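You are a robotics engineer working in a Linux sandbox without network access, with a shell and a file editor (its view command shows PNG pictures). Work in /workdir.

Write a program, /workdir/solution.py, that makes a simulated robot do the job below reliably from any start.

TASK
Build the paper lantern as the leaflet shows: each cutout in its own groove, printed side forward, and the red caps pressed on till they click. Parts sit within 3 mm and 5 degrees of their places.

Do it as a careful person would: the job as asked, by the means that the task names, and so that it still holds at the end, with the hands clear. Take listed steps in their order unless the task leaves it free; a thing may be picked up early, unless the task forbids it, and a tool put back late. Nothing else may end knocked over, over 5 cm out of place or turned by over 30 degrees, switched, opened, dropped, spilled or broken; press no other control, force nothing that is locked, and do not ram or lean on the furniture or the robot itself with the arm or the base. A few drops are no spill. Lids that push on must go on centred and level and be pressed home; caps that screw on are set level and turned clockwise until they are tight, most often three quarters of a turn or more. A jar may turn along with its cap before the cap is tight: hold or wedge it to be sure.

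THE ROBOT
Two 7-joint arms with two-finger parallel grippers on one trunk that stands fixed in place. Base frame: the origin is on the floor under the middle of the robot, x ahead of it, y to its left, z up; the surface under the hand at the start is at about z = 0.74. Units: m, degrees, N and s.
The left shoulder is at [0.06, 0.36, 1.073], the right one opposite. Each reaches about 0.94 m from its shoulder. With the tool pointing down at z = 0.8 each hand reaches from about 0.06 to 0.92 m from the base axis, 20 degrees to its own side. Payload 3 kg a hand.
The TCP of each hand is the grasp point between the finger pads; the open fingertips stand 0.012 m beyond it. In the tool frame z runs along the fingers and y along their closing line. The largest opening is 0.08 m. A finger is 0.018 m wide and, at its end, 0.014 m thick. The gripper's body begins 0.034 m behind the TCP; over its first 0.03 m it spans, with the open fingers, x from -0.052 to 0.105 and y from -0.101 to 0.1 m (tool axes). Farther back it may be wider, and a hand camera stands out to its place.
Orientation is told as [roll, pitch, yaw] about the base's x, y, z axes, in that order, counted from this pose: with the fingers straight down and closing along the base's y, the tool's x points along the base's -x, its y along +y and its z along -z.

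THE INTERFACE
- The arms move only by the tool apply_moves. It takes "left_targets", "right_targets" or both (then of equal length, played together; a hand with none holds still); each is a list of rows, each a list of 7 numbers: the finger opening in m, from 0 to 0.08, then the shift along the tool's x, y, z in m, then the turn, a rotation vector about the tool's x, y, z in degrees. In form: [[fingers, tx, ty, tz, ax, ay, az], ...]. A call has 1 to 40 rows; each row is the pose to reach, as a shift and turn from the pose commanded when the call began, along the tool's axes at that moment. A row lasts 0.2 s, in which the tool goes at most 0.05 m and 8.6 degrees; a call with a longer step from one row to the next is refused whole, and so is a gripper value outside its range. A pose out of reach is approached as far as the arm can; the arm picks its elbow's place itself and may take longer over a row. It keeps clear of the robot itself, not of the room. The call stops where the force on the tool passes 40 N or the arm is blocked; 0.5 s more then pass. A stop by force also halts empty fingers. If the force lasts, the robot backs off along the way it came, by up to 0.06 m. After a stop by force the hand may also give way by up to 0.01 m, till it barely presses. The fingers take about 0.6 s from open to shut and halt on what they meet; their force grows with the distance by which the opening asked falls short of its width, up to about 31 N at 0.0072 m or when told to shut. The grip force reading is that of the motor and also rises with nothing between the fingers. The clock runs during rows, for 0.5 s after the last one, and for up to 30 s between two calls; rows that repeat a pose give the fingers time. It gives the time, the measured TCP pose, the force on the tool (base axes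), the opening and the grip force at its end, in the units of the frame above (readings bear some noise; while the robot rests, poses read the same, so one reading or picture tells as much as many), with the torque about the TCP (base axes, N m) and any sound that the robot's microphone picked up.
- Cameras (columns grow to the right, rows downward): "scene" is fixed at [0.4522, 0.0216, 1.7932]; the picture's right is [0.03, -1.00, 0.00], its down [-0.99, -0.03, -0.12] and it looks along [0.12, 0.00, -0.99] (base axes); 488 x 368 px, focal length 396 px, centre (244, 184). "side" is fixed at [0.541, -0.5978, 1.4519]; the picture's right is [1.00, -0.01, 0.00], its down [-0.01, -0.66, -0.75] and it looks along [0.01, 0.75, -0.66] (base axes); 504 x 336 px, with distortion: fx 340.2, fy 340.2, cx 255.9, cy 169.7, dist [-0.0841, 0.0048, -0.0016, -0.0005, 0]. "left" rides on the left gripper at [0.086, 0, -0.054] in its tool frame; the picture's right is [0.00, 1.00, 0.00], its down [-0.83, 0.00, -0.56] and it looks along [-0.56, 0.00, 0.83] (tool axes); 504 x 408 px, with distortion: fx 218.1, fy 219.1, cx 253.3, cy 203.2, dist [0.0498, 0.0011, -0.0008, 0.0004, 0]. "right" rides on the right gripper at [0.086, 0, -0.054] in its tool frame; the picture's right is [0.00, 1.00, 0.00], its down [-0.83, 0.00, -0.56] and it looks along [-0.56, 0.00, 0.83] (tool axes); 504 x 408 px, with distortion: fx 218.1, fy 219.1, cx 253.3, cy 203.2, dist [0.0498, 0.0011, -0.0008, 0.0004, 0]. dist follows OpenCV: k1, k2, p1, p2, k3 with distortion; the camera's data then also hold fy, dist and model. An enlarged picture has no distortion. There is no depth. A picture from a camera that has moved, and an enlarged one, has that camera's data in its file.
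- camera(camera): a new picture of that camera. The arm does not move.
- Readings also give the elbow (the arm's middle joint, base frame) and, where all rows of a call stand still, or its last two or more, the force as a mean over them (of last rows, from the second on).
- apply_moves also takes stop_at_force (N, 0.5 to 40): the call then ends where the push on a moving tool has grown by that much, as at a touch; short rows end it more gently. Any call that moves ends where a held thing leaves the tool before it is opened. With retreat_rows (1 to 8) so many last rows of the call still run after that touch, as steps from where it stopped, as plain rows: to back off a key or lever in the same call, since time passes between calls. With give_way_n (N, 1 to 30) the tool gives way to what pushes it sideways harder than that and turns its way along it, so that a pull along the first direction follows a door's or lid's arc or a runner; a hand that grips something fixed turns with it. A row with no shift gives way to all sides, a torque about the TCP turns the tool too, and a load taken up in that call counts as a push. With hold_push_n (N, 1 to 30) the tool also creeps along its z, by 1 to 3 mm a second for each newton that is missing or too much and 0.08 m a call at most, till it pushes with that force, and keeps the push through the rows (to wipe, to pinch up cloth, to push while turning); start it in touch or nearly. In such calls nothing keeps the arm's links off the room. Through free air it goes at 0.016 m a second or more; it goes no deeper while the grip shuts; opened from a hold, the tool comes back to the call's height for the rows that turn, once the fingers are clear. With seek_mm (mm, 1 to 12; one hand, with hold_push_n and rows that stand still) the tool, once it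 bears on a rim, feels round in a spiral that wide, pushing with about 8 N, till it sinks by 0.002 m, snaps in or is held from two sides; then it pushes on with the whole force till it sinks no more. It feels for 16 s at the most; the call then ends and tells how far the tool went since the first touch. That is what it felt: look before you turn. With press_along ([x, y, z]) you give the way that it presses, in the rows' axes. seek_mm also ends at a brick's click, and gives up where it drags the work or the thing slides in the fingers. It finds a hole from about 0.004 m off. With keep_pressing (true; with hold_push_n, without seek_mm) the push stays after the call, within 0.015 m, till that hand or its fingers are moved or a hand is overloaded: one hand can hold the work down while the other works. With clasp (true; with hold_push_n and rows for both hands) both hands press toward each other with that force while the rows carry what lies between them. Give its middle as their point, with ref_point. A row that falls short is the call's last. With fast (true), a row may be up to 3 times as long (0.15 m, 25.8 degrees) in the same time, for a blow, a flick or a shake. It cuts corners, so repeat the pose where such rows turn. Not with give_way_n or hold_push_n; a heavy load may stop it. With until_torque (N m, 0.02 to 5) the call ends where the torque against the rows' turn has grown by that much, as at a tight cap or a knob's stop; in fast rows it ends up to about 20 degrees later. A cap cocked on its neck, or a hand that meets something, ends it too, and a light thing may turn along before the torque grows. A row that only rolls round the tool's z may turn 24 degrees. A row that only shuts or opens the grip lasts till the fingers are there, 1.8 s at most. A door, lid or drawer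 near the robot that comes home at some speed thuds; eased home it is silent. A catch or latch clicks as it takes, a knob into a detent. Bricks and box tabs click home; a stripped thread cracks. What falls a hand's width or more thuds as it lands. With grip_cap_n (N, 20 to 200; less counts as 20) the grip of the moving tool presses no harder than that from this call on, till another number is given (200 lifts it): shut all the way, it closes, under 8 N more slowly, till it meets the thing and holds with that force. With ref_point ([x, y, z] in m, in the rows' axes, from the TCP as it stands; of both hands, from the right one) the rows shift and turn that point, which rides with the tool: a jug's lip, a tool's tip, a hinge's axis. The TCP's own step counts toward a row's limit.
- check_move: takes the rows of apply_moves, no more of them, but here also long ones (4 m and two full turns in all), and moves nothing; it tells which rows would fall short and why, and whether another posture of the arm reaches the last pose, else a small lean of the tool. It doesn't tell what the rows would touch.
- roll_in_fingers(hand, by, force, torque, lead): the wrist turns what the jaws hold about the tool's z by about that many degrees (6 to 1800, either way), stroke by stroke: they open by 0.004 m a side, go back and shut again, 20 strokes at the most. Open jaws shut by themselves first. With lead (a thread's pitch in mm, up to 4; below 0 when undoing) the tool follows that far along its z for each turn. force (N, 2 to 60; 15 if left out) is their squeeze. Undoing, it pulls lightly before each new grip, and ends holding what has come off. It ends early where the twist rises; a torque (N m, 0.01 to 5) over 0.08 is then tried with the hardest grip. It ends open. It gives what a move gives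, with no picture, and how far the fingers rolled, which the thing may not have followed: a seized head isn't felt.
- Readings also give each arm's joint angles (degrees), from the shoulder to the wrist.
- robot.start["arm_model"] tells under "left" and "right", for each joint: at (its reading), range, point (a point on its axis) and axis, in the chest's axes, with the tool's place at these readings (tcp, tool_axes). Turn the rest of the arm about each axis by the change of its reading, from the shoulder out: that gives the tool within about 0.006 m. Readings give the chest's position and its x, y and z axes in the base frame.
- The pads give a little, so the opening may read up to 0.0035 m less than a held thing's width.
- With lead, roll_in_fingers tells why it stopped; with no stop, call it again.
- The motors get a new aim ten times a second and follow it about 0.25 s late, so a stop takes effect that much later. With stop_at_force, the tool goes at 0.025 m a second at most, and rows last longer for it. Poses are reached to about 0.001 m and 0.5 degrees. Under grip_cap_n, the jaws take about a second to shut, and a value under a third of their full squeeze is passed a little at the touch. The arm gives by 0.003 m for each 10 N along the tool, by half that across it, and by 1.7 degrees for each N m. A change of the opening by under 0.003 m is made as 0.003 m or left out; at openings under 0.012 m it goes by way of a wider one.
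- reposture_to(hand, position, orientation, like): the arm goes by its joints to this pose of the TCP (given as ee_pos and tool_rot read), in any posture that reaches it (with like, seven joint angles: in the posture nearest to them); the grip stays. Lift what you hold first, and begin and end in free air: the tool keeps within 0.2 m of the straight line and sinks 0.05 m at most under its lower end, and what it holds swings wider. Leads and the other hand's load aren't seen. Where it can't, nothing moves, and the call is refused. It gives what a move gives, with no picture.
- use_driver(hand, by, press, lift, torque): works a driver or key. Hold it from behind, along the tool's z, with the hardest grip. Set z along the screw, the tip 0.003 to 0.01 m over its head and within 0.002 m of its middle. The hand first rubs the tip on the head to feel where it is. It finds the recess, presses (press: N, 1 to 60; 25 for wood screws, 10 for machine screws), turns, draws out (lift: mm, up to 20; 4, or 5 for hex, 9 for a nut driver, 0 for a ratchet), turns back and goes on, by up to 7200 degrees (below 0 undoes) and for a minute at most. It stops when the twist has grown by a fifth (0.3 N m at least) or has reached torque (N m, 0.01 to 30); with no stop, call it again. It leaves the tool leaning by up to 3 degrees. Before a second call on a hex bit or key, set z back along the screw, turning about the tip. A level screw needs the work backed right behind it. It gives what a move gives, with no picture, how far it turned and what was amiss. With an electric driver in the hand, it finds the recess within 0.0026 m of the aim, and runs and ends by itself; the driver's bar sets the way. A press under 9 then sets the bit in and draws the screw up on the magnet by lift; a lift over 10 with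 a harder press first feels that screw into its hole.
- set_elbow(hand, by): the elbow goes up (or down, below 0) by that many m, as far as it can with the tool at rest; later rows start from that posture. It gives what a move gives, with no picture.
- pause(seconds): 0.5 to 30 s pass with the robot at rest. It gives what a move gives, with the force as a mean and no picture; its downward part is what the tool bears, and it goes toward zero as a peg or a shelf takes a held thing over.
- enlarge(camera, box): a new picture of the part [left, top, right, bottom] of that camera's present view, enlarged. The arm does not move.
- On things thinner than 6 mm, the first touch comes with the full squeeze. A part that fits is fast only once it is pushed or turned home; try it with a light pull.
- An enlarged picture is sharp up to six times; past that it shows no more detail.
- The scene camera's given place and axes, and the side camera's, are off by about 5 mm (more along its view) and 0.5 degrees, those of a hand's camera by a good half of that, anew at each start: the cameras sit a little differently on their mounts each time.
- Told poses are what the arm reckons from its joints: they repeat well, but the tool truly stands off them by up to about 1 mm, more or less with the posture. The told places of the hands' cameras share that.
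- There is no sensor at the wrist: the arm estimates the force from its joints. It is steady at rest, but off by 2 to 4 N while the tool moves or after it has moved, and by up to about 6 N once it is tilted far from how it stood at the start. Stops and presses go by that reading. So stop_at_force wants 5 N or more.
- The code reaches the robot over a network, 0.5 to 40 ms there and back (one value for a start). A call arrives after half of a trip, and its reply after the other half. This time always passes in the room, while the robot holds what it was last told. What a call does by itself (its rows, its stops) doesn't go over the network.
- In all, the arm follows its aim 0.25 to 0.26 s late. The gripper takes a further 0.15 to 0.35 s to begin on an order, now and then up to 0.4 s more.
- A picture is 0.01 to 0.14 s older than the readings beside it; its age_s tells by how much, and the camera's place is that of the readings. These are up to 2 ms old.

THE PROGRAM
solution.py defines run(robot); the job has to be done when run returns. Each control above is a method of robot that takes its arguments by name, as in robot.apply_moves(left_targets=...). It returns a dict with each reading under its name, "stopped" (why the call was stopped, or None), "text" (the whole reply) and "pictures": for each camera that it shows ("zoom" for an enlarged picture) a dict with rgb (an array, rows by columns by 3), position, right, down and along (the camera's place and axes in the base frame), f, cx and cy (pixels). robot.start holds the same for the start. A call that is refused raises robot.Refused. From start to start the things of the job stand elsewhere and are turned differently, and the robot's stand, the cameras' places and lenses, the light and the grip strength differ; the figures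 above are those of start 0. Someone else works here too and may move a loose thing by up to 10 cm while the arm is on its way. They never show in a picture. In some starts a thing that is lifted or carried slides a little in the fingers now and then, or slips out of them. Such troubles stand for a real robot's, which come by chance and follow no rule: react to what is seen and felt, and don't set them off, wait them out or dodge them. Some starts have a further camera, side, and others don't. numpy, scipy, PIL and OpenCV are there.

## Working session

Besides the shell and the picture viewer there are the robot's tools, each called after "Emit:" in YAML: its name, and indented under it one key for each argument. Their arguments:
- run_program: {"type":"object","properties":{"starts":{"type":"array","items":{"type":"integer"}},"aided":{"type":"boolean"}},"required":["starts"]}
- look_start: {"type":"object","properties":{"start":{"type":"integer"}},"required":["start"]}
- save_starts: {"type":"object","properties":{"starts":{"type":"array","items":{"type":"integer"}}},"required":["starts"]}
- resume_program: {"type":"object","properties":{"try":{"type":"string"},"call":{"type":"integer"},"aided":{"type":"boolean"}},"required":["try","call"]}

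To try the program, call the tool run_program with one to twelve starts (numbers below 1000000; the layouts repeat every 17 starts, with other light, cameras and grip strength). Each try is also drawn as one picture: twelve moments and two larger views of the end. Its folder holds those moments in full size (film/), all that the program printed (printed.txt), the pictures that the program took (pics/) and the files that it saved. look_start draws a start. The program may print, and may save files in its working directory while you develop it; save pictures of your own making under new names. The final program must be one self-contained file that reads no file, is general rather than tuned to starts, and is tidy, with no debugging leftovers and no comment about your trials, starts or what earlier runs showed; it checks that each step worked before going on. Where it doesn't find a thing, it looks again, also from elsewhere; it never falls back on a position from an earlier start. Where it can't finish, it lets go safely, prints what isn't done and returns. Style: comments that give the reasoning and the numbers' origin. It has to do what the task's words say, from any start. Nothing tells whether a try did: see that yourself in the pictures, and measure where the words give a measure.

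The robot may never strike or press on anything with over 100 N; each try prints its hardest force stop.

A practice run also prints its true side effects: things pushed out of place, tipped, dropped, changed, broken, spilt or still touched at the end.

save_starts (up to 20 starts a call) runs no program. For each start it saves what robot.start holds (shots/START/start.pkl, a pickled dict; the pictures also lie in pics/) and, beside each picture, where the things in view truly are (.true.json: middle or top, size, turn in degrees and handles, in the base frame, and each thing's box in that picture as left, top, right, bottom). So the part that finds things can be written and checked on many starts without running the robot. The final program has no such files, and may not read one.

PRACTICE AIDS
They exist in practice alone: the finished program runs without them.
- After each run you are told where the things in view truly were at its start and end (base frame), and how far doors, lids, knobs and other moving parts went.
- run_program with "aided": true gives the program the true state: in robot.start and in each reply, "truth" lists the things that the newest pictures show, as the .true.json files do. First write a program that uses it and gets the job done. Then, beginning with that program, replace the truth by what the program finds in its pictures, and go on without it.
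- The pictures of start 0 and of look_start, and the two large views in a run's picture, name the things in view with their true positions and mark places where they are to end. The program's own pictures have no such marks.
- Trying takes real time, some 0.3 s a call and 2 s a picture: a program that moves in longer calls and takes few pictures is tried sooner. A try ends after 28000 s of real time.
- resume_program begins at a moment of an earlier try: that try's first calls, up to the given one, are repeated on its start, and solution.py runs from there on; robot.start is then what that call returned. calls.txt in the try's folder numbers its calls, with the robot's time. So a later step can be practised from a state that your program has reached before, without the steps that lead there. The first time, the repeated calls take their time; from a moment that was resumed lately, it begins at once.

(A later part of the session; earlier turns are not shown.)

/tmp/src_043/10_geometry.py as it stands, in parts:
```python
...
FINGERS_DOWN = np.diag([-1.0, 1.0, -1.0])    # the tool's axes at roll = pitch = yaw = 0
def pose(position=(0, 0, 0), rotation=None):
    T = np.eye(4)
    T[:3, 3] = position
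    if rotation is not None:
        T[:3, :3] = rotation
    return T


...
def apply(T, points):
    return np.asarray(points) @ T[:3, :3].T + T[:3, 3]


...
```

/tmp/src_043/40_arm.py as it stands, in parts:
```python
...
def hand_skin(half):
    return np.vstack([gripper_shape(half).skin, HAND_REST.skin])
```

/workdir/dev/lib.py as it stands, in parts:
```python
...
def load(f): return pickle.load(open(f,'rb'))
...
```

```bash
cd /workdir; grep -n "show_card" -A12 runs/043_start139/log.txt | cut -c1-260 | sed -n 1,75p; cat dev/replay.py | head -40
```

```text
162:110 193.6 show_card left
163-111 197.4     apply l 14 [0.0 3.2 -189.6 -75.1]  -> [419.7 59.8 1079.7] F [-0.2 -1.1 0.0] w 1.1 g 26 
164-112 201.3     apply r 17 [80.0 -69.9 209.2 -44.4]  -> [419.7 -201.3 1148.0] F [0.7 -0.5 0.4] w 79.9 g 0 
165-113 202.4     set_e r 1 [0.0 0.0 0.0 0.0] {'hand': 'right', 'by': 0.3} -> [419.6 -201.1 1148.0] F [-1.2 -0.4 -0.2] w 79.9 g 0 right hand out of reach, approached as far as the arm can: row 1
166-114 202.4   fit [114] diffuser 0.59/160 moved [-2.8 0.9 -0.0][-0.2 -0.1 -0.0] at [415.9 60.7 1062.0] -180.0 tilt 166.9
167-114 202.4 TROUBLE the diffuser can't be made out in the fingers
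168-114 202.4 set_in left 
169-115 205.0     repos r 1 [0.0 0.0 0.0 0.0] {'hand': 'right', 'position': [0.35, -0.41, 1.1029], 'orientation': [0.0, 0.0, 0.0], 'like': [0.0, -50.0, 0.0, 155.0, 0.0, 75.0, 0.0]} -> [349.5 -410.2 1102.8] F [-1.4 1.3 1.2] w 79.9 g 0 
170-116 208.4     apply l 14 [0.0 -189.6 -2.4 75.2]  -> [609.2 57.8 1005.5] F [0.4 0.1 -0.9] w 1.1 g 26 
171-116 208.4       off seat [-0.7 -0.9 150.6][-0.2 0.2 0.1]
172-118 208.4   fit [117, 118] frame 0.94/925 moved [-0.0 0.0 0.1][-0.0 -0.0 0.0] at [565.6 41.8 747.2] -89.6 tilt 0.0
173-118 208.4   fit [118] corners 0.50/6 moved [0.6 -0.0 0.5][0.0 0.2 -0.0] at [-15.1 -0.0 93.5] -180.0 tilt 0.3
174:118 208.4 show_card left
175-119 212.1     apply l 14 [0.0 3.5 -189.8 -74.4]  -> [419.8 60.0 1080.6] F [0.5 -0.6 -0.6] w 1.1 g 26 
176-120 216.1     apply r 17 [80.0 -67.8 210.4 -44.9]  -> [418.1 -199.7 1147.3] F [-1.3 1.4 0.5] w 79.9 g 0 
177-121 217.2     set_e r 1 [0.0 0.0 0.0 0.0] {'hand': 'right', 'by': 0.3} -> [417.8 -199.5 1147.5] F [-2.1 1.4 0.0] w 79.9 g 0 right hand out of reach, approached as far as the arm can: row 1
178-122 217.2   fit [122] diffuser 0.54/160 moved [-0.9 1.0 0.3][-0.3 -0.3 -0.0] at [413.9 61.1 1063.0] 179.9 tilt 166.6
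179-122 217.2 TROUBLE the diffuser can't be made out in the fingers
180-122 217.2 set_in left 
181-123 219.8     repos r 1 [0.0 0.0 0.0 0.0] {'hand': 'right', 'position': [0.35, -0.41, 1.1029], 'orientation': [0.0, 0.0, 0.0], 'like': [0.0, -50.0, 0.0, 155.0, 0.0, 75.0, 0.0]} -> [350.0 -409.7 1102.8] F [-1.3 -0.8 0.9] w 79.9 g 0 
182-124 223.4     apply l 14 [0.0 -190.3 -2.2 74.5]  -> [609.9 57.6 1005.8] F [-0.6 -0.8 0.4] w 1.1 g 26 
183-124 223.4       off seat [0.0 -0.0 150.8][0.0 -0.2 -0.1]
184-126 223.4   fit [125, 126] frame 0.93/929 moved [-0.2 0.0 -0.1][0.1 0.0 -0.0] at [565.6 41.5 747.1] -89.6 tilt 0.1
185-126 223.4   fit [126] corners 0.50/6 moved [0.6 -0.0 0.4][0.0 0.2 -0.0] at [-15.1 -0.0 93.5] -180.0 tilt 0.2
186:126 223.4 show_card left
187-127 227.2     apply l 14 [0.0 2.7 -190.4 -74.6]  -> [419.6 59.0 1079.8] F [1.0 -0.1 -0.1] w 1.1 g 26 
188-128 231.3     apply r 18 [80.0 -67.3 210.2 -45.5]  -> [417.5 -199.8 1148.4] F [-2.0 0.1 1.1] w 79.9 g 0 
189-129 232.4     set_e r 1 [0.0 0.0 0.0 0.0] {'hand': 'right', 'by': 0.3} -> [417.4 -199.6 1148.4] F [-2.2 -0.2 -0.1] w 79.9 g 0 right hand out of reach, approached as far as the arm can: row 1
190-130 232.4   fit [130] diffuser 0.40/160 moved [-1.3 0.6 0.2][-0.1 -0.2 -0.0] at [414.2 59.5 1062.4] -179.7 tilt 166.7
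191-130 232.4 TROUBLE the diffuser can't be made out in the fingers
192-130 232.4 set_in left 
193-131 235.1     repos r 1 [0.0 0.0 0.0 0.0] {'hand': 'right', 'position': [0.35, -0.41, 1.1029], 'orientation': [0.0, 0.0, 0.0], 'like': [0.0, -50.0, 0.0, 155.0, 0.0, 75.0, 0.0]} -> [350.1 -410.9 1102.2] F [-0.6 0.4 0.9] w 79.9 g 0 
194-132 238.4     apply l 14 [0.0 -190.1 -2.8 74.3]  -> [610.5 57.2 1005.8] F [-0.4 -0.2 -1.0] w 1.1 g 26 
195-132 238.4       off seat [0.1 0.5 151.0][-0.2 -0.0 -0.1]
196-134 238.4   fit [133, 134] frame 0.93/924 moved [-0.1 0.2 0.1][-0.0 -0.0 0.0] at [565.8 41.6 747.2] -89.6 tilt 0.0
197-134 238.4   fit [134] corners 0.83/6 moved [0.1 -0.0 0.6][0.0 0.3 -0.0] at [-14.5 -0.0 93.3] -180.0 tilt 0.4
198-135 241.3     apply l 4 [0.0 -0.5 0.0 40.1] {'stop_at_force': 8.0} -> [609.3 55.8 967.1] F [-0.1 -0.6 1.2] w 1.1 g 26 stopped in row 4 (left hand): touch
--
208:139 243.4 show_card left
209-140 247.2     apply l 14 [0.0 5.0 -191.1 -74.0]  -> [419.5 59.6 1080.4] F [-0.5 -0.3 -0.5] w 0.7 g 26 
210-141 251.3     apply r 18 [80.0 -67.2 211.2 -46.3]  -> [417.9 -199.1 1148.6] F [-0.7 -0.5 -0.3] w 79.9 g 0 
211-142 252.4     set_e r 1 [0.0 0.0 0.0 0.0] {'hand': 'right', 'by': 0.3} -> [417.9 -199.0 1148.6] F [-1.7 0.0 -0.2] w 79.9 g 0 right hand out of reach, approached as far as the arm can: row 1
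212-143 252.4   fit [143] diffuser 0.61/160 moved [0.2 -0.3 2.6][0.1 -2.4 -0.0] at [411.0 59.6 1059.5] 179.9 tilt 165.5
213-143 252.4   fit [143] finger 1.00/19 moved [-0.4 -0.0 0.2][0.0 0.0 0.0] at [420.4 59.7 1079.8] 179.7 tilt 179.6
214-144 255.1     repos r 1 [0.0 0.0 0.0 0.0] {'hand': 'right', 'position': [0.35, -0.41, 1.1029], 'orientation': [0.0, 0.0, 0.0], 'like': [0.0, -50.0, 0.0, 155.0, 0.0, 75.0, 0.0]} -> [350.0 -409.9 1103.5] F [-2.2 1.3 1.5] w 79.9 g 0 
215-145 259.0     apply l 17 [0.0 -190.3 -5.9 52.9]  -> [609.7 53.8 1028.0] F [-0.3 -0.6 -0.6] w 0.7 g 25 
216-145 259.0       off seat [-0.0 -0.1 151.3][-0.1 -0.3 0.6]
217-147 259.0   fit [146, 147] frame 0.97/913 moved [-0.1 -0.0 0.4][-0.0 -0.0 0.0] at [565.6 41.6 747.3] -89.6 tilt 0.0
218-147 259.0   fit [147] corners 0.17/6 moved [-0.2 0.0 -0.2][0.0 -0.1 -0.0] at [18.6 0.0 114.6] -180.0 tilt 14.7
219:147 259.0 show_card left
220-148 263.1     apply l 16 [0.0 -4.9 -190.3 -52.8]  -> [419.7 60.9 1080.1] F [-0.7 -0.5 -0.2] w 0.7 g 26 
221-149 267.3     apply r 18 [80.0 -67.9 210.1 -45.6]  -> [417.8 -199.6 1148.5] F [0.2 2.1 -0.5] w 79.9 g 0 
222-150 268.4     set_e r 1 [0.0 0.0 0.0 0.0] {'hand': 'right', 'by': 0.3} -> [417.8 -199.5 1148.6] F [-1.1 1.1 -0.2] w 79.9 g 0 right hand out of reach, approached as far as the arm can: row 1
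223-151 268.4   fit [151] diffuser 0.99/148 moved [-0.3 -0.2 0.0][0.1 -0.1 -0.1] at [429.7 61.2 1077.3] 179.8 tilt 179.8
224-151 268.4   fit [151] finger 1.00/19 moved [-0.1 -0.0 0.1][0.0 0.0 0.0] at [420.5 61.5 1079.7] 179.7 tilt 179.9
225-152 271.0     repos r 1 [0.0 0.0 0.0 0.0] {'hand': 'right', 'position': [0.35, -0.41, 1.1029], 'orientation': [0.0, 0.0, 0.0], 'like': [0.0, -50.0, 0.0, 155.0, 0.0, 75.0, 0.0]} -> [349.9 -409.4 1103.1] F [0.6 0.9 0.1] w 79.9 g 0 
226-153 274.8     apply l 16 [0.0 -190.0 2.2 52.7]  -> [609.7 61.6 1026.6] F [-0.4 -1.3 -0.4] w 0.7 g 26 
227-153 274.8       off seat [0.2 -0.9 149.4][-0.4 0.2 -0.0]
228-155 274.8   fit [154, 155] frame 0.97/912 moved [0.1 -0.1 0.0][0.0 -0.0 -0.0] at [565.5 41.5 747.3] -89.6 tilt 0.0
229-155 274.8   fit [155] corners 1.00/6 moved [1.0 -0.0 -0.3][0.0 -0.2 0.0] at [8.4 -0.0 117.5] 180.0 tilt 14.5
230-156 277.7     apply l 3 [0.0 11.0 1.4 36.8] {'stop_at_force': 8.0} -> [610.3 63.5 989.3] F [0.2 -0.8 0.3] w 0.7 g 26 
231-156 277.7       off seat [-0.5 -0.5 112.0][-0.4 -0.0 0.2]
"""replay.py RUN: run the present source on a recorded try; log in v/log.txt, overlays in v/o/"""
import sys,os,glob,pickle,shutil,cv2
shutil.rmtree('/workdir/v/o',ignore_errors=True); os.makedirs('/workdir/v/o')
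os.environ['HOOKLOG']='/workdir/v/log.txt'; os.environ['HOOKDRAW']='/workdir/v/o'
for f in sorted(glob.glob('/workdir/src/[0-9]*.py'))+['/workdir/dev/hook.py']: exec(compile(open(f).read(),f,'exec'))
def unpack(o):
    if 'pictures' in o: o=dict(o,pictures={k:{**p,'rgb':cv2.imdecode(p['rgb'],1)} for k,p in o['pictures'].items()})
    return o
class End(BaseException): pass
class Fake:
    class Refused(Exception): pass
    def __init__(s,rec,stop): s.rec=rec; s.i=0; s.start=unpack(rec[0][2]); s.stop=stop
    def __getattr__(s,name):
        def call(**kw):
            s.i+=1
            if s.i>=len(s.rec) or s.i>s.stop or s.rec[s.i][0]!=name: print('replay ends at',s.i,name); raise End
            return unpack(s.rec[s.i][2])
        return call
if __name__=='__main__':
    try: run(Fake(pickle.load(open(glob.glob('/workdir/runs/'+sys.argv[1]+'/rec.pkl')[0],'rb')),int(sys.argv[2]) if sys.argv[2:] else 1e9))
    except End: pass
```

```bash
cd /workdir; sed -n 135,162p runs/043_start139/log.txt | cut -c1-230; python dev/replay.py 043_start139 152 >/dev/null 2>&1; ls v/o | tail -22 | tr '\n' ' '; python - <<'E'
import cv2,numpy as np
ims=[cv2.imread(f'/workdir/v/o/{n}.jpg') for n in (110,114,130,151)]
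ims=[cv2.resize(i,(756,612)) for i in ims if i is not None]
cv2.imwrite('/workdir/v/a.jpg',np.vstack([np.hstack(ims[:2]),np.hstack(ims[2:4])]))
E
```

```text
 93 168.2       off seat [0.1 0.4 11.2][0.2 0.1 -0.3]
 94 169.6     apply l 3 [0.0 -4.0 -0.3 13.5] {'stop_at_force': 8.0} -> [652.2 83.8 784.8] F [-0.5 -0.2 1.7] w 35.3 g 26 stopped in row 3 (left hand): touch
 94 169.6       off seat [0.3 -0.2 0.1][0.2 0.1 -0.3]
 95 170.7     apply l 1 [45.9 0.0 0.0 0.0]  -> [652.2 83.8 784.8] F [-0.4 -0.3 1.8] w 46.3 g 0 
 96 172.6     apply l 6 [45.9 40.2 1.7 -136.3]  -> [652.2 85.1 926.8] F [0.4 -0.5 1.6] w 46.3 g 0 
 97 176.6     apply l 17 [45.9 7.0 -18.9 -26.5]  -> [633.6 83.8 954.1] F [-0.4 0.1 -0.1] w 46.3 g 0 
 99 176.6   fit [98, 99] frame 0.98/759 moved [0.3 -0.1 -0.1][-0.1 -0.1 -0.0] at [566.0 42.3 747.4] -89.6 tilt 0.0
 99 176.6   fit [98] tealight 1.00/64 moved [0.2 0.1 -0.3][-0.1 0.1 0.0] at [653.5 84.4 761.0] 20.4 tilt 0.1
 99 176.6 seated tealight True cpu 0.5
 99 176.6 plan diffuser left grasp [-15.0 -2.0 94.0] lean 1 width 2.06 odd False tool tilt 1 cpu 1.6
 99 176.6 take 
100 182.0     apply l 14 [22.1 -180.5 169.3 15.2]  -> [811.8 255.8 938.3] F [-1.5 -0.4 -0.6] w 22.3 g 0 
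101 182.0   fit [101] stand 0.92/138 moved [0.1 -0.1 -0.3][-0.1 -0.0 0.1] at [755.4 239.9 747.7] -90.1 tilt 0.1
101 182.0   fit [101] diffuser 1.00/118 moved [0.0 0.2 -0.2][0.2 0.1 0.1] at [815.6 239.8 753.4] -90.0 tilt 0.1
102 185.1     apply l 4 [22.1 -0.8 -0.2 50.7] {'stop_at_force': 8.0} -> [812.6 254.4 888.3] F [-1.5 -1.3 0.3] w 22.3 g 0 
103 185.1   fit [103] diffuser 1.00/117 moved [-0.0 0.0 -0.0][0.1 0.0 0.0] at [815.5 239.9 753.5] -90.0 tilt 0.0
103 185.1   fit [101, 103] diffuser 1.00/235 moved [-0.0 0.1 -0.1][0.1 0.1 0.0] at [815.5 239.9 753.5] -90.0 tilt 0.0
103 185.1 close_on 
104 186.0     apply l 1 [22.1 0.3 -0.1 15.3]  -> [813.3 255.1 873.1] F [0.0 0.1 0.9] w 22.3 g 0 
105 188.0     apply l 3 [22.1 -0.1 -0.3 25.1] {'stop_at_force': 8.0} -> [813.3 254.3 847.5] F [0.4 0.4 1.4] w 22.3 g 0 
106 189.1     apply l 1 [0.0 0.0 0.0 0.0]  -> [813.3 254.4 847.6] F [0.6 0.4 1.5] w 1.6 g 26 
107 191.1     apply l 7 [0.0 -0.3 2.4 -158.5]  -> [813.1 255.1 1005.4] F [0.1 -0.9 -0.1] w 1.3 g 26 
107 191.1 set_in left 
108 193.6     apply l 10 [0.0 -197.8 -202.8 -3.3]  -> [609.1 57.3 1005.3] F [-0.4 -1.0 0.4] w 1.1 g 26 
108 193.6       off seat [-0.6 -1.4 149.7][0.1 0.1 -0.2]
110 193.6   fit [109, 110] frame 0.93/896 moved [-0.0 0.1 -0.3][0.1 0.0 -0.0] at [565.5 41.8 747.2] -89.6 tilt 0.0
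110 193.6   fit [110] corners 0.50/6 moved [0.7 -0.0 0.5][0.0 0.2 -0.0] at [-15.2 -0.0 93.4] -180.0 tilt 0.3
110 193.6 show_card left
092.jpg 098.jpg 099.jpg 101.jpg 103.jpg 109.jpg 110.jpg 114.jpg 117.jpg 118.jpg 122.jpg 125.jpg 126.jpg 130.jpg 133.jpg 134.jpg 138.jpg 139.jpg 143.jpg 146.jpg 147.jpg 151.jpg 
```

View /workdir/v/a.jpg

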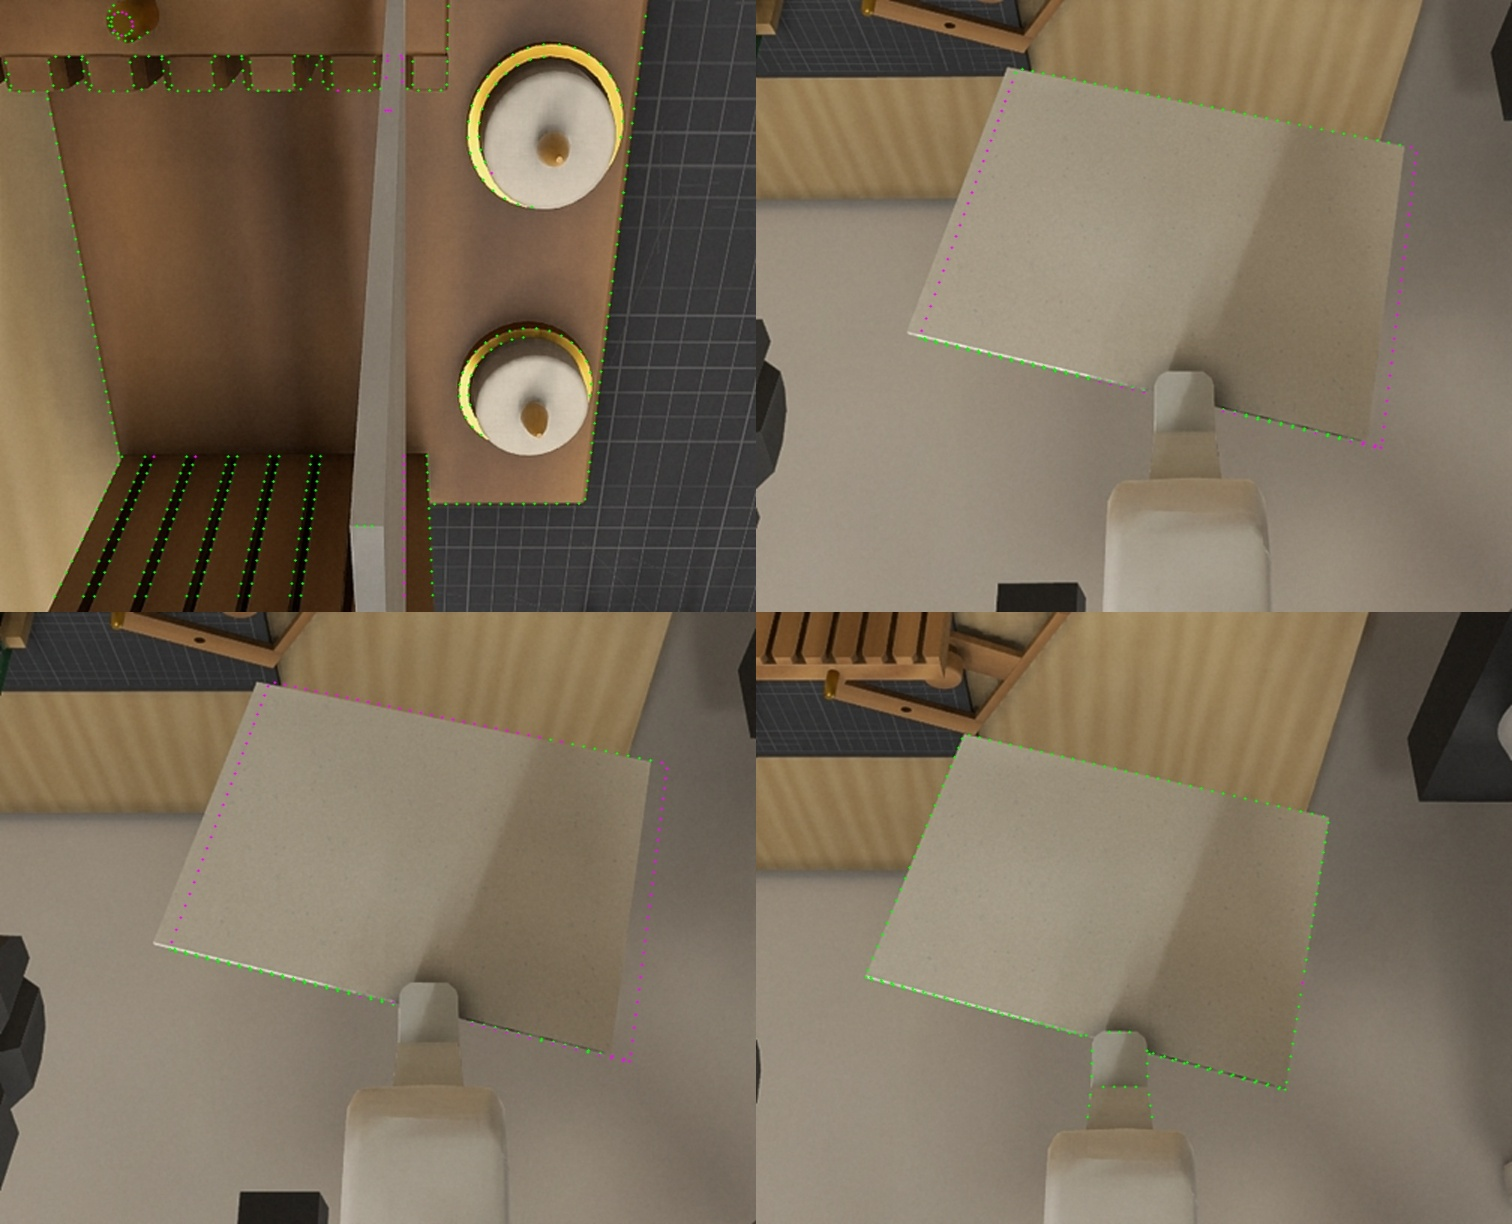

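```bash
cd /workdir; cat > /tmp/meet.py <<'E'
import sys,glob,pickle
for f in sorted(glob.glob('/workdir/src/[0-9]*.py')): exec(compile(open(f).read(),f,'exec'))
from scipy.spatial import cKDTree
def P(o,s): return pose(o[s+'_ee_pos'],Rotation.from_euler('xyz',o[s+'_tool_rot'],degrees=True).as_matrix()@FINGERS_DOWN)
for run in sys.argv[1:]:
    rec=pickle.load(open(f'/workdir/runs/{run}/rec.pkl','rb')); out=[]
    for i,(n,kw,o) in enumerate(rec):
        if n!='apply_moves': continue
        L,R=P(o,'left'),P(o,'right')
        if np.linalg.norm(L[:3,3]-R[:3,3])>0.36: continue
        d=cKDTree(apply(L,hand_skin(25)[::3])).query(apply(R,hand_skin(25)[::3]))[0].min()
        meet='other arm' in o['text']
        out.append((round(d*1000),i,meet,np.round(L[:3,3]*1000),np.round(o['left_tool_rot']),np.round(R[:3,3]*1000),np.round(o['right_tool_rot']),o['left_elbow'],o['right_elbow']))
    out.sort(key=lambda r:r[0])
    print(run)
    for r in [r for r in out if not r[2]][:3]+[r for r in out if r[2]][:1]+[r for r in out if r[2]][-1:]: print('  ',*r)
E
python /tmp/meet.py 043_start138 042_start7 038_start117 034_start121 042_start2 043_start141 043_start147; grep -n "HAND_REST\|def gripper_shape" -A3 src/20_parts.py | head -30; grep "other arm" runs/043_start138/log.txt | head -1 | cut -c100-; python - <<'E'
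import pickle
rec=pickle.load(open('/workdir/runs/043_start138/rec.pkl','rb'))
print(rec[79][2]['text'])
E
```

```text
043_start138
   0 139 False [ 388. -204.  977.] [   2.   15. -111.] [ 350. -410. 1103.] [-0.  0.  0.] [0.1941, 0.1769, 1.308] [-0.127, -0.3553, 1.341]
   0 177 False [ 389. -204.  977.] [   2.   15. -110.] [ 350. -410. 1103.] [-0.  0.  0.] [0.2769, 0.211, 1.2659] [-0.1263, -0.3562, 1.3411]
   1 196 False [ 387. -203.  977.] [   2.   15. -109.] [ 350. -410. 1103.] [-0.  0.  0.] [0.293, 0.2158, 1.2501] [-0.1272, -0.357, 1.341]
   0 288 True [ 385. -204.  933.] [   1.   15. -110.] [ 350. -410. 1103.] [0. 0. 0.] [0.2182, 0.1772, 1.2918] [-0.126, -0.356, 1.3411]
   3 193 True [ 387. -202.  932.] [   2.   15. -109.] [ 350. -410. 1103.] [-0.  0.  0.] [0.22, 0.1769, 1.291] [-0.1272, -0.357, 1.341]
042_start7
   2 251 False [ 350.  410. 1103.] [ 0. -0.  0.] [573. 178. 997.] [-60. -26.  46.] [-0.1271, 0.3559, 1.341] [0.2759, -0.1701, 1.2271]
   4 88 False [ 496. -203.  938.] [  13.   30. -135.] [ 350. -410. 1103.] [-0.  0.  0.] [0.234, 0.1759, 1.279] [-0.1269, -0.3572, 1.3411]
   6 89 False [ 495. -203.  937.] [  14.   30. -135.] [ 350. -410. 1103.] [0. 0. 0.] [0.234, 0.1759, 1.279] [-0.1261, -0.357, 1.3409]
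   3 252 True [ 350.  410. 1103.] [ 0. -0.  0.] [573. 177. 997.] [-60. -26.  46.] [-0.1271, 0.3559, 1.341] [0.2759, -0.1701, 1.2271]
   3 252 True [ 350.  410. 1103.] [ 0. -0.  0.] [573. 177. 997.] [-60. -26.  46.] [-0.1271, 0.3559, 1.341] [0.2759, -0.1701, 1.2271]
038_start117
   31 60 False [ 495. -175.  937.] [  12.   30. -136.] [ 350. -410. 1103.] [-0.  0.  0.] [0.23, 0.1929, 1.296] [-0.126, -0.357, 1.342]
   33 61 False [ 496. -175.  937.] [  12.   29. -136.] [ 350. -410. 1103.] [0. 0. 0.] [0.231, 0.194, 1.296] [-0.125, -0.3569, 1.3421]
   40 261 False [ 306. -218.  964.] [ -0.   0. -30.] [ 350. -410. 1103.] [ 0. -0.  0.] [0.198, 0.215, 1.331] [-0.127, -0.3559, 1.3409]
034_start121
   1 79 False [ 395. -234.  922.] [  -0.    8. -110.] [ 350. -410. 1103.] [0. 0. 0.] [0.2279, 0.1651, 1.274] [-0.1271, -0.3569, 1.3411]
   2 86 False [ 395. -230.  934.] [   0.    8. -110.] [ 350. -410. 1103.] [0. 0. 0.] [0.2242, 0.1711, 1.2831] [-0.1271, -0.3569, 1.3411]
   58 81 False [ 394. -236.  802.] [   0.    8. -110.] [ 350. -410. 1103.] [0. 0. 0.] [0.2481, 0.137, 1.2208] [-0.1271, -0.3569, 1.3411]
042_start2
   0 97 False [ 395. -230.  934.] [  -0.    8. -110.] [ 350. -410. 1103.] [-0.  0.  0.] [0.2249, 0.1698, 1.2809] [-0.1271, -0.356, 1.341]
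   0 1316 False [ 440. -212.  975.] [  -0.   18. -120.] [ 350. -410. 1103.] [-0. -0.  0.] [0.228, 0.1649, 1.275] [-0.127, -0.3569, 1.3411]
   1 90 False [ 393. -236.  925.] [  -0.    8. -110.] [ 350. -410. 1103.] [-0.  0.  0.] [0.2272, 0.1659, 1.275] [-0.1271, -0.356, 1.341]
043_start141
   20 307 False [ 350.  410. 1103.] [-0. -0.  0.] [436. 252. 922.] [-2.  0. 76.] [-0.127, 0.3569, 1.341] [0.2408, -0.1633, 1.26]
   20 314 False [ 350.  410. 1103.] [-0. -0.  0.] [436. 254. 936.] [-2. -0. 76.] [-0.127, 0.3569, 1.341] [0.238, -0.1652, 1.2651]
   42 112 False [ 512. -266.  936.] [ 12.  -4. -31.] [ 350. -410. 1103.] [ 0. -0. -0.] [0.2371, 0.1161, 1.1979] [-0.127, -0.356, 1.3409]
043_start147
   10 99 False [ 350.  410. 1103.] [ 0.  0. -0.] [464. 268. 973.] [-0.  0. 43.] [-0.127, 0.3561, 1.3409] [0.227, -0.141, 1.2491]
   22 94 False [ 350.  410. 1103.] [ 0.  0. -0.] [477. 281. 924.] [   0.    8. -167.] [-0.1259, 0.3559, 1.341] [0.266, -0.1559, 1.2231]
   24 85 False [ 350.  410. 1103.] [ 0.  0. -0.] [479. 282. 933.] [   0.    8. -167.] [-0.1271, 0.3561, 1.3409] [0.2661, -0.1548, 1.2231]
95:def gripper_shape(half):
96-    """Fingers (opened by `half` each) and palm: what the hand's own camera sees of it."""
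97-    solids = [Solid([rectangle(-21, 21, -96, 96, -34), rectangle(-25, 25, -105, 105, -45),
98-                     rectangle(-27, 27, -105, 105, -126)], False)]
--
114:HAND_REST = Shape([box(-54, -28, -17, 17, -83, -43), slab([(73, -65), (97, -47), (113, -68), (90, -87)], 15),
115-                   slab([(20, -86), (78, -64), (82, -78), (24, -100)], 6),
116-                   lathe([(50, -280), (50, -90)], sides=12), box(-27, 27, -95, 95, -160, -126)])
117-
 g 0 left hand out of reach, approached as far as the arm can: row 19 (row 19: the arm would meet the other arm
time_s: 141.4
left_ee_pos: [0.3877, -0.2058, 0.9344]
left_tool_rot: [1.7, 15.2, -113.9]
left_force: [0.4, -0.3, 0.8]
left_moment: [0.06, 0.22, 0.08]
left_width: 0.0511
left_grasp_force: 0.2
left_joint angles: [40.2, 34.5, 28.1, 92.7, -30.2, 68.5, -34.7]
left_elbow: [0.217, 0.176, 1.292]
left hand out of reach, approached as far as the arm can: row 19 (row 19: the arm would meet the other arm; short by 0.034 m and 6.0 degrees)
right_ee_pos: [0.3497, -0.4102, 1.1029]
right_tool_rot: [-0.1, 0.0, -0.1]
right_force: [-1.9, -0.8, -0.8]
right_moment: [0.06, -0.12, 0.0]
right_width: 0.0464
right_grasp_force: 0.0
right_joint angles: [-3.3, -49.5, -5.4, 156.0, -4.3, 73.4, -5.5]
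right_elbow: [-0.127, -0.357, 1.3411]
left joints allow a turn about the tool's z of: [190.0, -110.0]
chest position: [-0.0, 0.0, 1.0729]
chest axes: [[1.0, -0.0001, 0.0], [0.0001, 1.0, 0.0], [0.0, 0.0, 1.0]]
```

```bash
cd /workdir; grep -n "park(" src/*.py; grep -n "def snap" -A32 src/30_vision.py src/35_search.py | cut -d- -f3- | head -50; grep -n "def grid_moves" -A10 src/*.py | cut -d- -f3-; grep -n "def spread" -A4 src/*.py | cut -d- -f3-;  grep -n "def gap" -A4 src/*.py | cut -d- -f3-; cat dev/sub.py
```

```text
src/50_bench.py:60:            self.park(self.other(hand))
src/50_bench.py:62:            self.park(hand)
src/50_bench.py:69:    def park(self, hand):
src/60_builder.py:138:        self.bench.park(hand)
src/60_builder.py:402:                self.bench.park(hand)
src/30_vision.py:228:def snap(views, body, moves, blur, others=()):
    """Make the one of these moves after which the body fits the views best, give or take `blur` mm."""
    scores = sum(edge_scores(v, body, moves, blur, others) for v in views)
    body.T = body.T @ moves[scores.argmax()]
    return scores.max() / len(views)
src/30_vision.py:216:def grid_moves(x=(0,), y=(0,), z=(0,), about_x=(0,), about_y=(0,), about_z=(0,)):
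    """All combinations of these shifts (mm) and turns (degrees), as poses."""
    grid = np.array(list(itertools.product(x, y, z, about_x, about_y, about_z)), float)
    moves = turns_about(Rotation.from_rotvec(grid[:, 3:], degrees=True), np.zeros(3))
    moves[:, :3, 3] += grid[:, :3] * MM
    return moves


def spread(limit, step):
    return np.arange(-round(limit / step), round(limit / step) + 1) * step

src/30_vision.py:224:def spread(limit, step):
    return np.arange(-round(limit / step), round(limit / step) + 1) * step


def snap(views, body, moves, blur, others=()):
src/10_geometry.py:65:def gap(A, B):
    """Distance and angle between two poses."""
    return np.linalg.norm(A[:3, 3] - B[:3, 3]), np.linalg.norm(rotvec(A[:3, :3].T @ B[:3, :3]))


def sub(p,*pairs):
    p='/workdir/src/'+p; s=open(p).read()
    for a,b in zip(pairs[::2],pairs[1::2]):
        assert a in s,(p,a); s=s.replace(a,b)
    open(p,'w').write(s)
def between(p,a,b,new):
    p='/workdir/src/'+p; s=open(p).read(); i=s.index(a); j=s.index(b,i) if b else len(s)
    open(p,'w').write(s[:i]+new+s[j:])
```

```bash
cd /workdir; cat src/45_kinds.py; python dev/sumry.py 043 -v 2>/dev/null | awk '/== 043_start14[12]/{p=1} /== 043_start143/{p=0} p' | cut -c1-170
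```

```text
# ----------------------------------------------------------------------------------------------
# How each kind of part is held
# ----------------------------------------------------------------------------------------------

def tool_at(x, z, spin, lean):
    """The tool's pose in a part's axes. It leans about its closing line; above 0 lifts the camera."""
    return pose((x * MM, 0, z * MM), turn((0, 0, spin)) @ FINGERS_DOWN @ turn((0, lean, 0)))


def tip_depth(lean):
    """How far (mm) the lowest corner of a fingertip, which is 18 wide, lies under the TCP."""
    return FINGERTIP * np.cos(np.radians(lean)) + 9 * abs(np.sin(np.radians(lean)))


def spins(step):
    return [(upright(0, 0, 0, a), 0.0) for a in range(0, 360, step)]


@dataclasses.dataclass(eq=False)
class Kind:
    shape: Shape
    width: float        # mm between the pads
    room: float         # mm more than that are opened to take it
    grips: list         # (tool's pose in the part's axes, cost)
    turns: list         # (pose, cost): how else the part may be thought to stand when it is taken
    entry: float        # mm above its seat at which it meets the frame
    slack: tuple        # how far a close look may correct its pose (see Body)


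def clear_of_card(G):
    """Whether palm and camera keep off a card that is held with the tool at this pose in its axes."""
    skin = apply(inverse(G), CARD.skin)
    return HAND_REST.outside(skin).min() > 5 * MM and gripper_shape(0).solids[0].outside(skin).min() > 3 * MM


def card_grips():
    """By the top bar, the fingertips 22 mm under the edge: the pads then have 9 of the bar's 14 mm, and the
    card can slide a good way before it is lost. The camera lies in the card's plane and sees its lower corner
    only from beyond its end, so the hand goes toward one end."""
    grips = []
    for side, offset, lean in itertools.product((0, 180), (15, 25, 35, 45, 55, 0, -15, -30, -45), spread(24, 8)):
        G = upright(0, 0, 0, side) @ tool_at(-offset, CARD_HEIGHT - 22 + tip_depth(lean), 0, lean)
        blind = abs((G @ MOUNT)[0, 3]) < (CARD_HALF + 15) * MM
        if clear_of_card(G):
            grips.append((G, 0.08 * abs(offset - 15) + 0.15 * abs(lean) + 12 * blind))
    return grips


# A card can rock by 2.5 degrees in its stand's slot. Taking it rocked gains 5 mm of reach a degree.
ROCKED = [(pose(rotation=turn((a, 0, 0))), 0.8 * abs(a)) for a in (0, -1.2, 1.2, -2.4, 2.4)]
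CARDS = Kind(CARD, 2.06, 20, card_grips(), ROCKED, WALL_TOP - FLOOR, (2, 2, 1, 1.5, 0.5, 1))
# The fingertips stay 2.5 mm above a ring's rim, 2 mm above the roof's plate, 2.5 mm above a cap's foot.
# Beside the mat's edge a tealight or cap may have to be taken higher up, which holds it less well.
TEALIGHTS = Kind(TEALIGHT, 36.9, 14, [(tool_at(0, z + tip_depth(a), 0, a), 0.1 * abs(a) + cost)
                                      for a in spread(32, 8) for z, cost in ((8.5, 0), (12, 4))],
                 spins(10), RING_TOP - FLOOR, (2, 2, 2, 5, 5, 0.01))
ROOFS = Kind(ROOF, 26, 16, [(tool_at(0, 9 + tip_depth(a), spin, a), 0.2 * abs(a) + 3 * abs(np.cos(np.radians(spin))))
                            for a in spread(16, 8) for spin in range(0, 180, 15)],
             spins(180), PIN_TOP - WALL_TOP, (2, 2, 2, 2, 2, 2))
CAPS = Kind(CAP, 18, 12, [(tool_at(0, z + tip_depth(a), 0, a), 0.3 * abs(a) + cost)
                          for a in spread(24, 6) for z, cost in ((2.5, 0), (9.5, 6))],
            spins(10), PIN_TOP - WALL_TOP - ROOF_PLATE, (2, 2, 1, 1, 1, 0.01))


def odd_card_grips(name):
    """For a card that lies anyhow: by its faces anywhere round its rim, or across a bar with one finger
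    in its window. A bar is taken with the fingertips flush with its far face, as it may lie on something."""
    rim = [((x, 0, z), (0, 0, inward)) for x in spread(60, 20) for z, inward in ((0, 1), (CARD_HEIGHT, -1))]
    rim += [((s * CARD_HALF, 0, z), (-s, 0, 0)) for z in np.arange(15, 91, 12.5) for s in (-1, 1)]
    grips = []
    for (edge, inward), s in itertools.product(np.array(rim), (-1, 1)):
        normal = np.array([0, s, 0])
        toward = pose(edge * MM, np.column_stack([np.cross(normal, inward), normal, inward]))
        for lean in spread(45, 15):
            G = toward @ pose((0, 0, (15 - tip_depth(lean)) * MM), turn((0, lean, 0)))
            grips.append((G, 0.03 * abs(lean), CARDS.width))
        depths = [in_window(name, *(edge + d * inward)[::2]) for d in range(40)]
        bar = next((d for d in range(26) if depths[d] >= 0), None)
        if bar and depths[bar + 13] > 11:    # the finger, opened by 6, fits into the window
            for closing, lean in itertools.product((inward, -inward), spread(45, 15)):
                axes = np.column_stack([np.cross(closing, normal), closing, normal])
                G = pose((edge + bar / 2 * inward - tip_depth(lean) * normal) * MM, axes @ turn((0, lean, 0)))
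                grips.append((G, 2 + 0.2 * abs(lean), bar))
    return [grip for grip in grips if clear_of_card(grip[0])]


def odd_roof_grips(knob_up):
    """By the knob, or else from beneath across the middle bar, leaving the knob free for the other hand."""
    if knob_up:
        return [(spin @ G, cost, ROOFS.width) for G, cost in ROOFS.grips for spin, _ in ROOFS.turns]
    under = [pose((0, y * MM, ROOF_PLATE * MM), turn((180, 0, 0))) for y in (-33, 33)]
    return [(T @ tool_at(0, tip_depth(lean), spin, lean), 0.05 * abs(lean), 29.8)
            for T in under for spin in (90, 270) for lean in spread(30, 10)]


def odd_round_grips(kind):
    """Across a tealight or cap from any side. To stand it up again, the hand can lean by 50 degrees with
    the camera up or by 25 with it down; what lean is left over costs."""
    return [(tool_at(0, 10, spin, lean) @ pose((x * MM, 0, -back * MM)),
             0.02 * abs(lean) + 0.2 * max(0, lean - 50, -lean - 25) + 0.3 * abs(x) + 0.2 * back, kind.width)
            for spin in range(0, 360, 10) for lean in range(-105, 121, 15) for x in (-6, 0, 6) for back in (0, 4, 8)]


def pinches(part):
    """From above at any turn, lean, height and offset, only to fetch a tealight or cap out of a tight spot.
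    The pads have to meet it at two places that face each other, and not just with their rims."""
    points = np.vstack([apply(part.T, solid.skin(MM)) for solid in part.shape.solids])
    under = np.r_[apply(part.T, (0, 0, 10 * MM))[:2], points[:, 2].min()]
    heights, grips = np.arange(1.5, np.ptp(points[:, 2]) / MM - 5, 3), []
    for yaw, lean, aside, height in itertools.product(range(0, 360, 15), range(-30, 61, 10), spread(8, 4), heights):
        T = upright(*under, yaw) @ tool_at(aside, height + tip_depth(lean), 0, lean)
        x, y, z = (apply(inverse(T), points) / MM).T
        swept, on_pads = (np.abs(x) < 10) & (z < FINGERTIP + 1), (np.abs(x) < 7) & (z > -3) & (z < FINGERTIP - 2)
        if not on_pads.any() or (width := np.ptp(y[on_pads])) < max(8, np.ptp(y[swept]) - 0.6):
            continue
        low, high = y[on_pads].min(), y[on_pads].max()
        one, other = (np.c_[x, z][on_pads & (np.abs(y - face) < 0.3)] for face in (low, high))
        if np.linalg.norm(one[:, None] - other, axis=2).min() < width / 4:    # well within the angle of friction
            # Taken aslant or by a thin tip, where it is wider than usual, it may shoot out of the fingers.
            cost = 15 + 0.1 * abs(lean) + 0.3 * (abs(aside) + height) + 3 * max(0, width - part.kind.width)
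            grips.append((inverse(part.T) @ T @ pose((0, (low + high) / 2 * MM, 0)), cost, width))
    return grips


class Part(Body):
    """A thing to be built in. `seat` is its pose in the frame's axes once it is; `slot` is a card's pose
    in the axes of its `stand` till it is taken; `rested_at` is where it was taken from."""

    def __init__(self, kind, T, name):
        super().__init__(kind.shape, T, kind.slack, name=name)
        self.kind, self.seat, self.stand, self.slot = kind, None, None, None
        self.rested_at, self.catches, self.presses = T, 0, 0
        self.shown = self.clicked = self.odd_grip = False

    def turns(self):
        """Those of its kind. But a card that is rocked away from its stand's middle jams, and lifts the stand."""
        inward = inverse(self.slot)[1, 3] if self.stand else 0
        return [(T, cost) for T, cost in self.kind.turns if T[2, 2] > 1 - 1e-9 or T[1, 2] * inward > 1e-4]

    def odd_grips(self):
        """(Tool's pose, cost, width in mm) of grips that won't do for setting it in, but for getting hold of it."""
        if self.kind is ROOFS:
            return odd_roof_grips(knob_up=self.T[2, 2] > 0)
        if self.kind is CARDS:
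            return odd_card_grips(self.name)
        return odd_round_grips(self.kind) + pinches(self)

    def needs_hand_over(self, toward_hand):
        """Whether setting it down won't put an odd grip from this side (its own axes) right."""
        return self.kind is CARDS or self.kind is ROOFS and toward_hand[2] < 0

    def look_alikes(self, T):
        """The poses that its colour can't tell from this one: a roof's other side up, a round part turned anyhow."""
        if self.kind is CARDS:
            return [T]
        if self.kind is ROOFS:
            return [T, T @ pose((0, 0, ROOF_PLATE * MM), turn((180, 0, 0)))]
        middle = self.patches()[0].mean(0)
        angles = [(0, 0), (180, 0), *itertools.product((45, 90, 135), range(0, 360, 45))]
        return pose(apply(T, middle) - middle) @ turns_about(Rotation.from_euler("xz", angles, degrees=True), middle)

    def like_last(self, T):
        """The diffuser is the same however it is flipped, the roof when turned round: the way nearest its last."""
        axes = {"diffuser": np.eye(3), "roof": [UP]}.get(self.name, [])
        flips = turns_about(Rotation.from_rotvec(np.pi * np.vstack([np.zeros(3), *axes])), self.shape.bounds.mean(0))
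        return min(T @ flips, key=lambda flipped: gap(flipped, self.T)[1])

    def patches(self):
        """Points spread evenly over its surface, and their normals."""
        if self.shape is CARD:
            cells = itertools.product(spread(72.7, 4.55), (-1, 1), np.arange(2.3, CARD_HEIGHT, 4.52))
            points = np.array([(x, y, z) for x, y, z in cells if in_window(self.name, x, z) < 0])
            return points * MM, points * (0, 1, 0)
        spacing = np.ptp(self.shape.bounds, axis=0).max() / 16
        points = evenly(np.vstack([s.skin(spacing / 3) for s in self.shape.solids]), spacing)
        outside, step = self.shape.outside, 0.2 * MM
        slopes = np.stack([outside(points + d) - outside(points - d) for d in step * np.eye(3)], 1) / (2 * step)
        bare = np.linalg.norm(slopes, axis=1) > 0.6    # not where two of its solids meet
        return points[bare], unit(slopes[bare])
== 043_start141
 65 122.5  -> [531.2 -143.9 929.1] F [1.0 1.7 1.1] w 0.0 g 25 heard: thud | stopped in row 7 (left hand): the held thing left the tool
 66 123.8 TROUBLE the tealight slipped out of the fingers
 74 135.1   hunt [69, 71, 74] tealight [520 -142 753]145 [544 -23 742]169 [684 -171 802]86 cpu 4.8
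 80 149.2   hunt [76, 78, 80] tealight [520 -141 755]146 [615 -53 781]0 [536 -27 781]0 cpu 4.5
 80 149.2   fit [76, 78, 80] tealight 0.82/276 at [530.3 -141.7 748.3] -85.5 tilt 26.2
290 489.1 TROUBLE the roof isn't where it was
298 501.5   hunt [294, 296, 298] roof [436 254 732]179 [589 93 848]105 cpu 4.6
304 514.9   hunt [300, 302, 304] roof [436 255 732]176 [282 297 714]170 [604 44 881]0 cpu 4.5
304 514.9   fit [300, 302, 304] roof 0.83/1550 at [436.6 252.7 742.8] 165.6 tilt 2.1
372 618.1 end cpu 81
== 043_start142
 89 157.0  -> [627.3 170.3 885.7] F [0.8 -1.0 0.1] w 25.6 g 0 heard: thud | stopped in row 2 (right hand): the held thing left the tool
 90 158.2 TROUBLE the tealight slipped out of the fingers
102 179.4   hunt [96, 99, 102] tealight [627 164 775]147 [617 209 726]62 [502 -144 774]76 cpu 4.3
109 196.1   hunt [104, 107, 109] tealight [638 167 782]103 [470 -148 759]0 cpu 4.5
109 196.1   fit [104, 107, 109] tealight 0.84/263 at [627.3 176.2 781.3] 22.3 tilt 91.5
109 196.1 plan tealight left grasp [-2.4 6.5 6.0] lean 120 width 36.9 odd True tool tilt 29 cpu 18.3
117 241.6 standing_place [473.4 -106.8 765.2][-146.7 -70.9 -38.9] tool tilt 30 part tilt 90 cpu 2.0
124 264.5 TROUBLE the tealight had to be set down to be taken anew
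134 281.3   hunt [128, 131, 134] tealight [473 -100 757]131 [628 169 781]0 cpu 4.2
140 295.4   hunt [136, 138, 140] tealight [475 -101 759]133 [628 169 781]0 cpu 3.8
140 295.4   fit [136, 138, 140] tealight 0.92/285 at [468.1 -113.4 759.0] 140.5 tilt 91.6
140 295.4 plan tealight left grasp [0.0 5.4 5.2] lean 75 width 36.9 odd True tool tilt 20 cpu 17.0
151 344.0 standing_place [471.1 -104.4 756.0][-151.3 -40.6 -62.5] tool tilt 45 part tilt 30 cpu 2.0
160 363.1 TROUBLE the tealight had to be set down to be taken anew
170 379.9   hunt [164, 167, 170] tealight [472 -99 752]141 [628 169 781]0 cpu 4.0
176 393.8   hunt [172, 174, 176] tealight [473 -99 753]144 [628 169 781]0 cpu 4.4
176 393.8   fit [172, 174, 176] tealight 1.00/284 at [476.5 -98.2 740.5] -21.7 tilt 0.0
251 527.7  -> [658.5 10.3 1005.9] F [1.1 -1.1 0.4] w 0.0 g 15 heard: thud | stopped in row 9 (right hand): the held thing left the tool
252 528.9 TROUBLE the mountain slipped out of the fingers
263 548.0   hunt [256, 260, 263] mountain [679 10 802]30 [601 -17 932]52 [686 113 760]172 cpu 5.6
269 562.1   hunt [265, 267, 269] mountain [679 10 803]29 [672 -10 901]64 [607 54 868]23 cpu 6.4
269 562.1   fit [265, 267, 269] mountain 0.90/526 at [663.4 -8.9 757.1] -29.7 tilt 27.8
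447 845.1 end cpu 156
```

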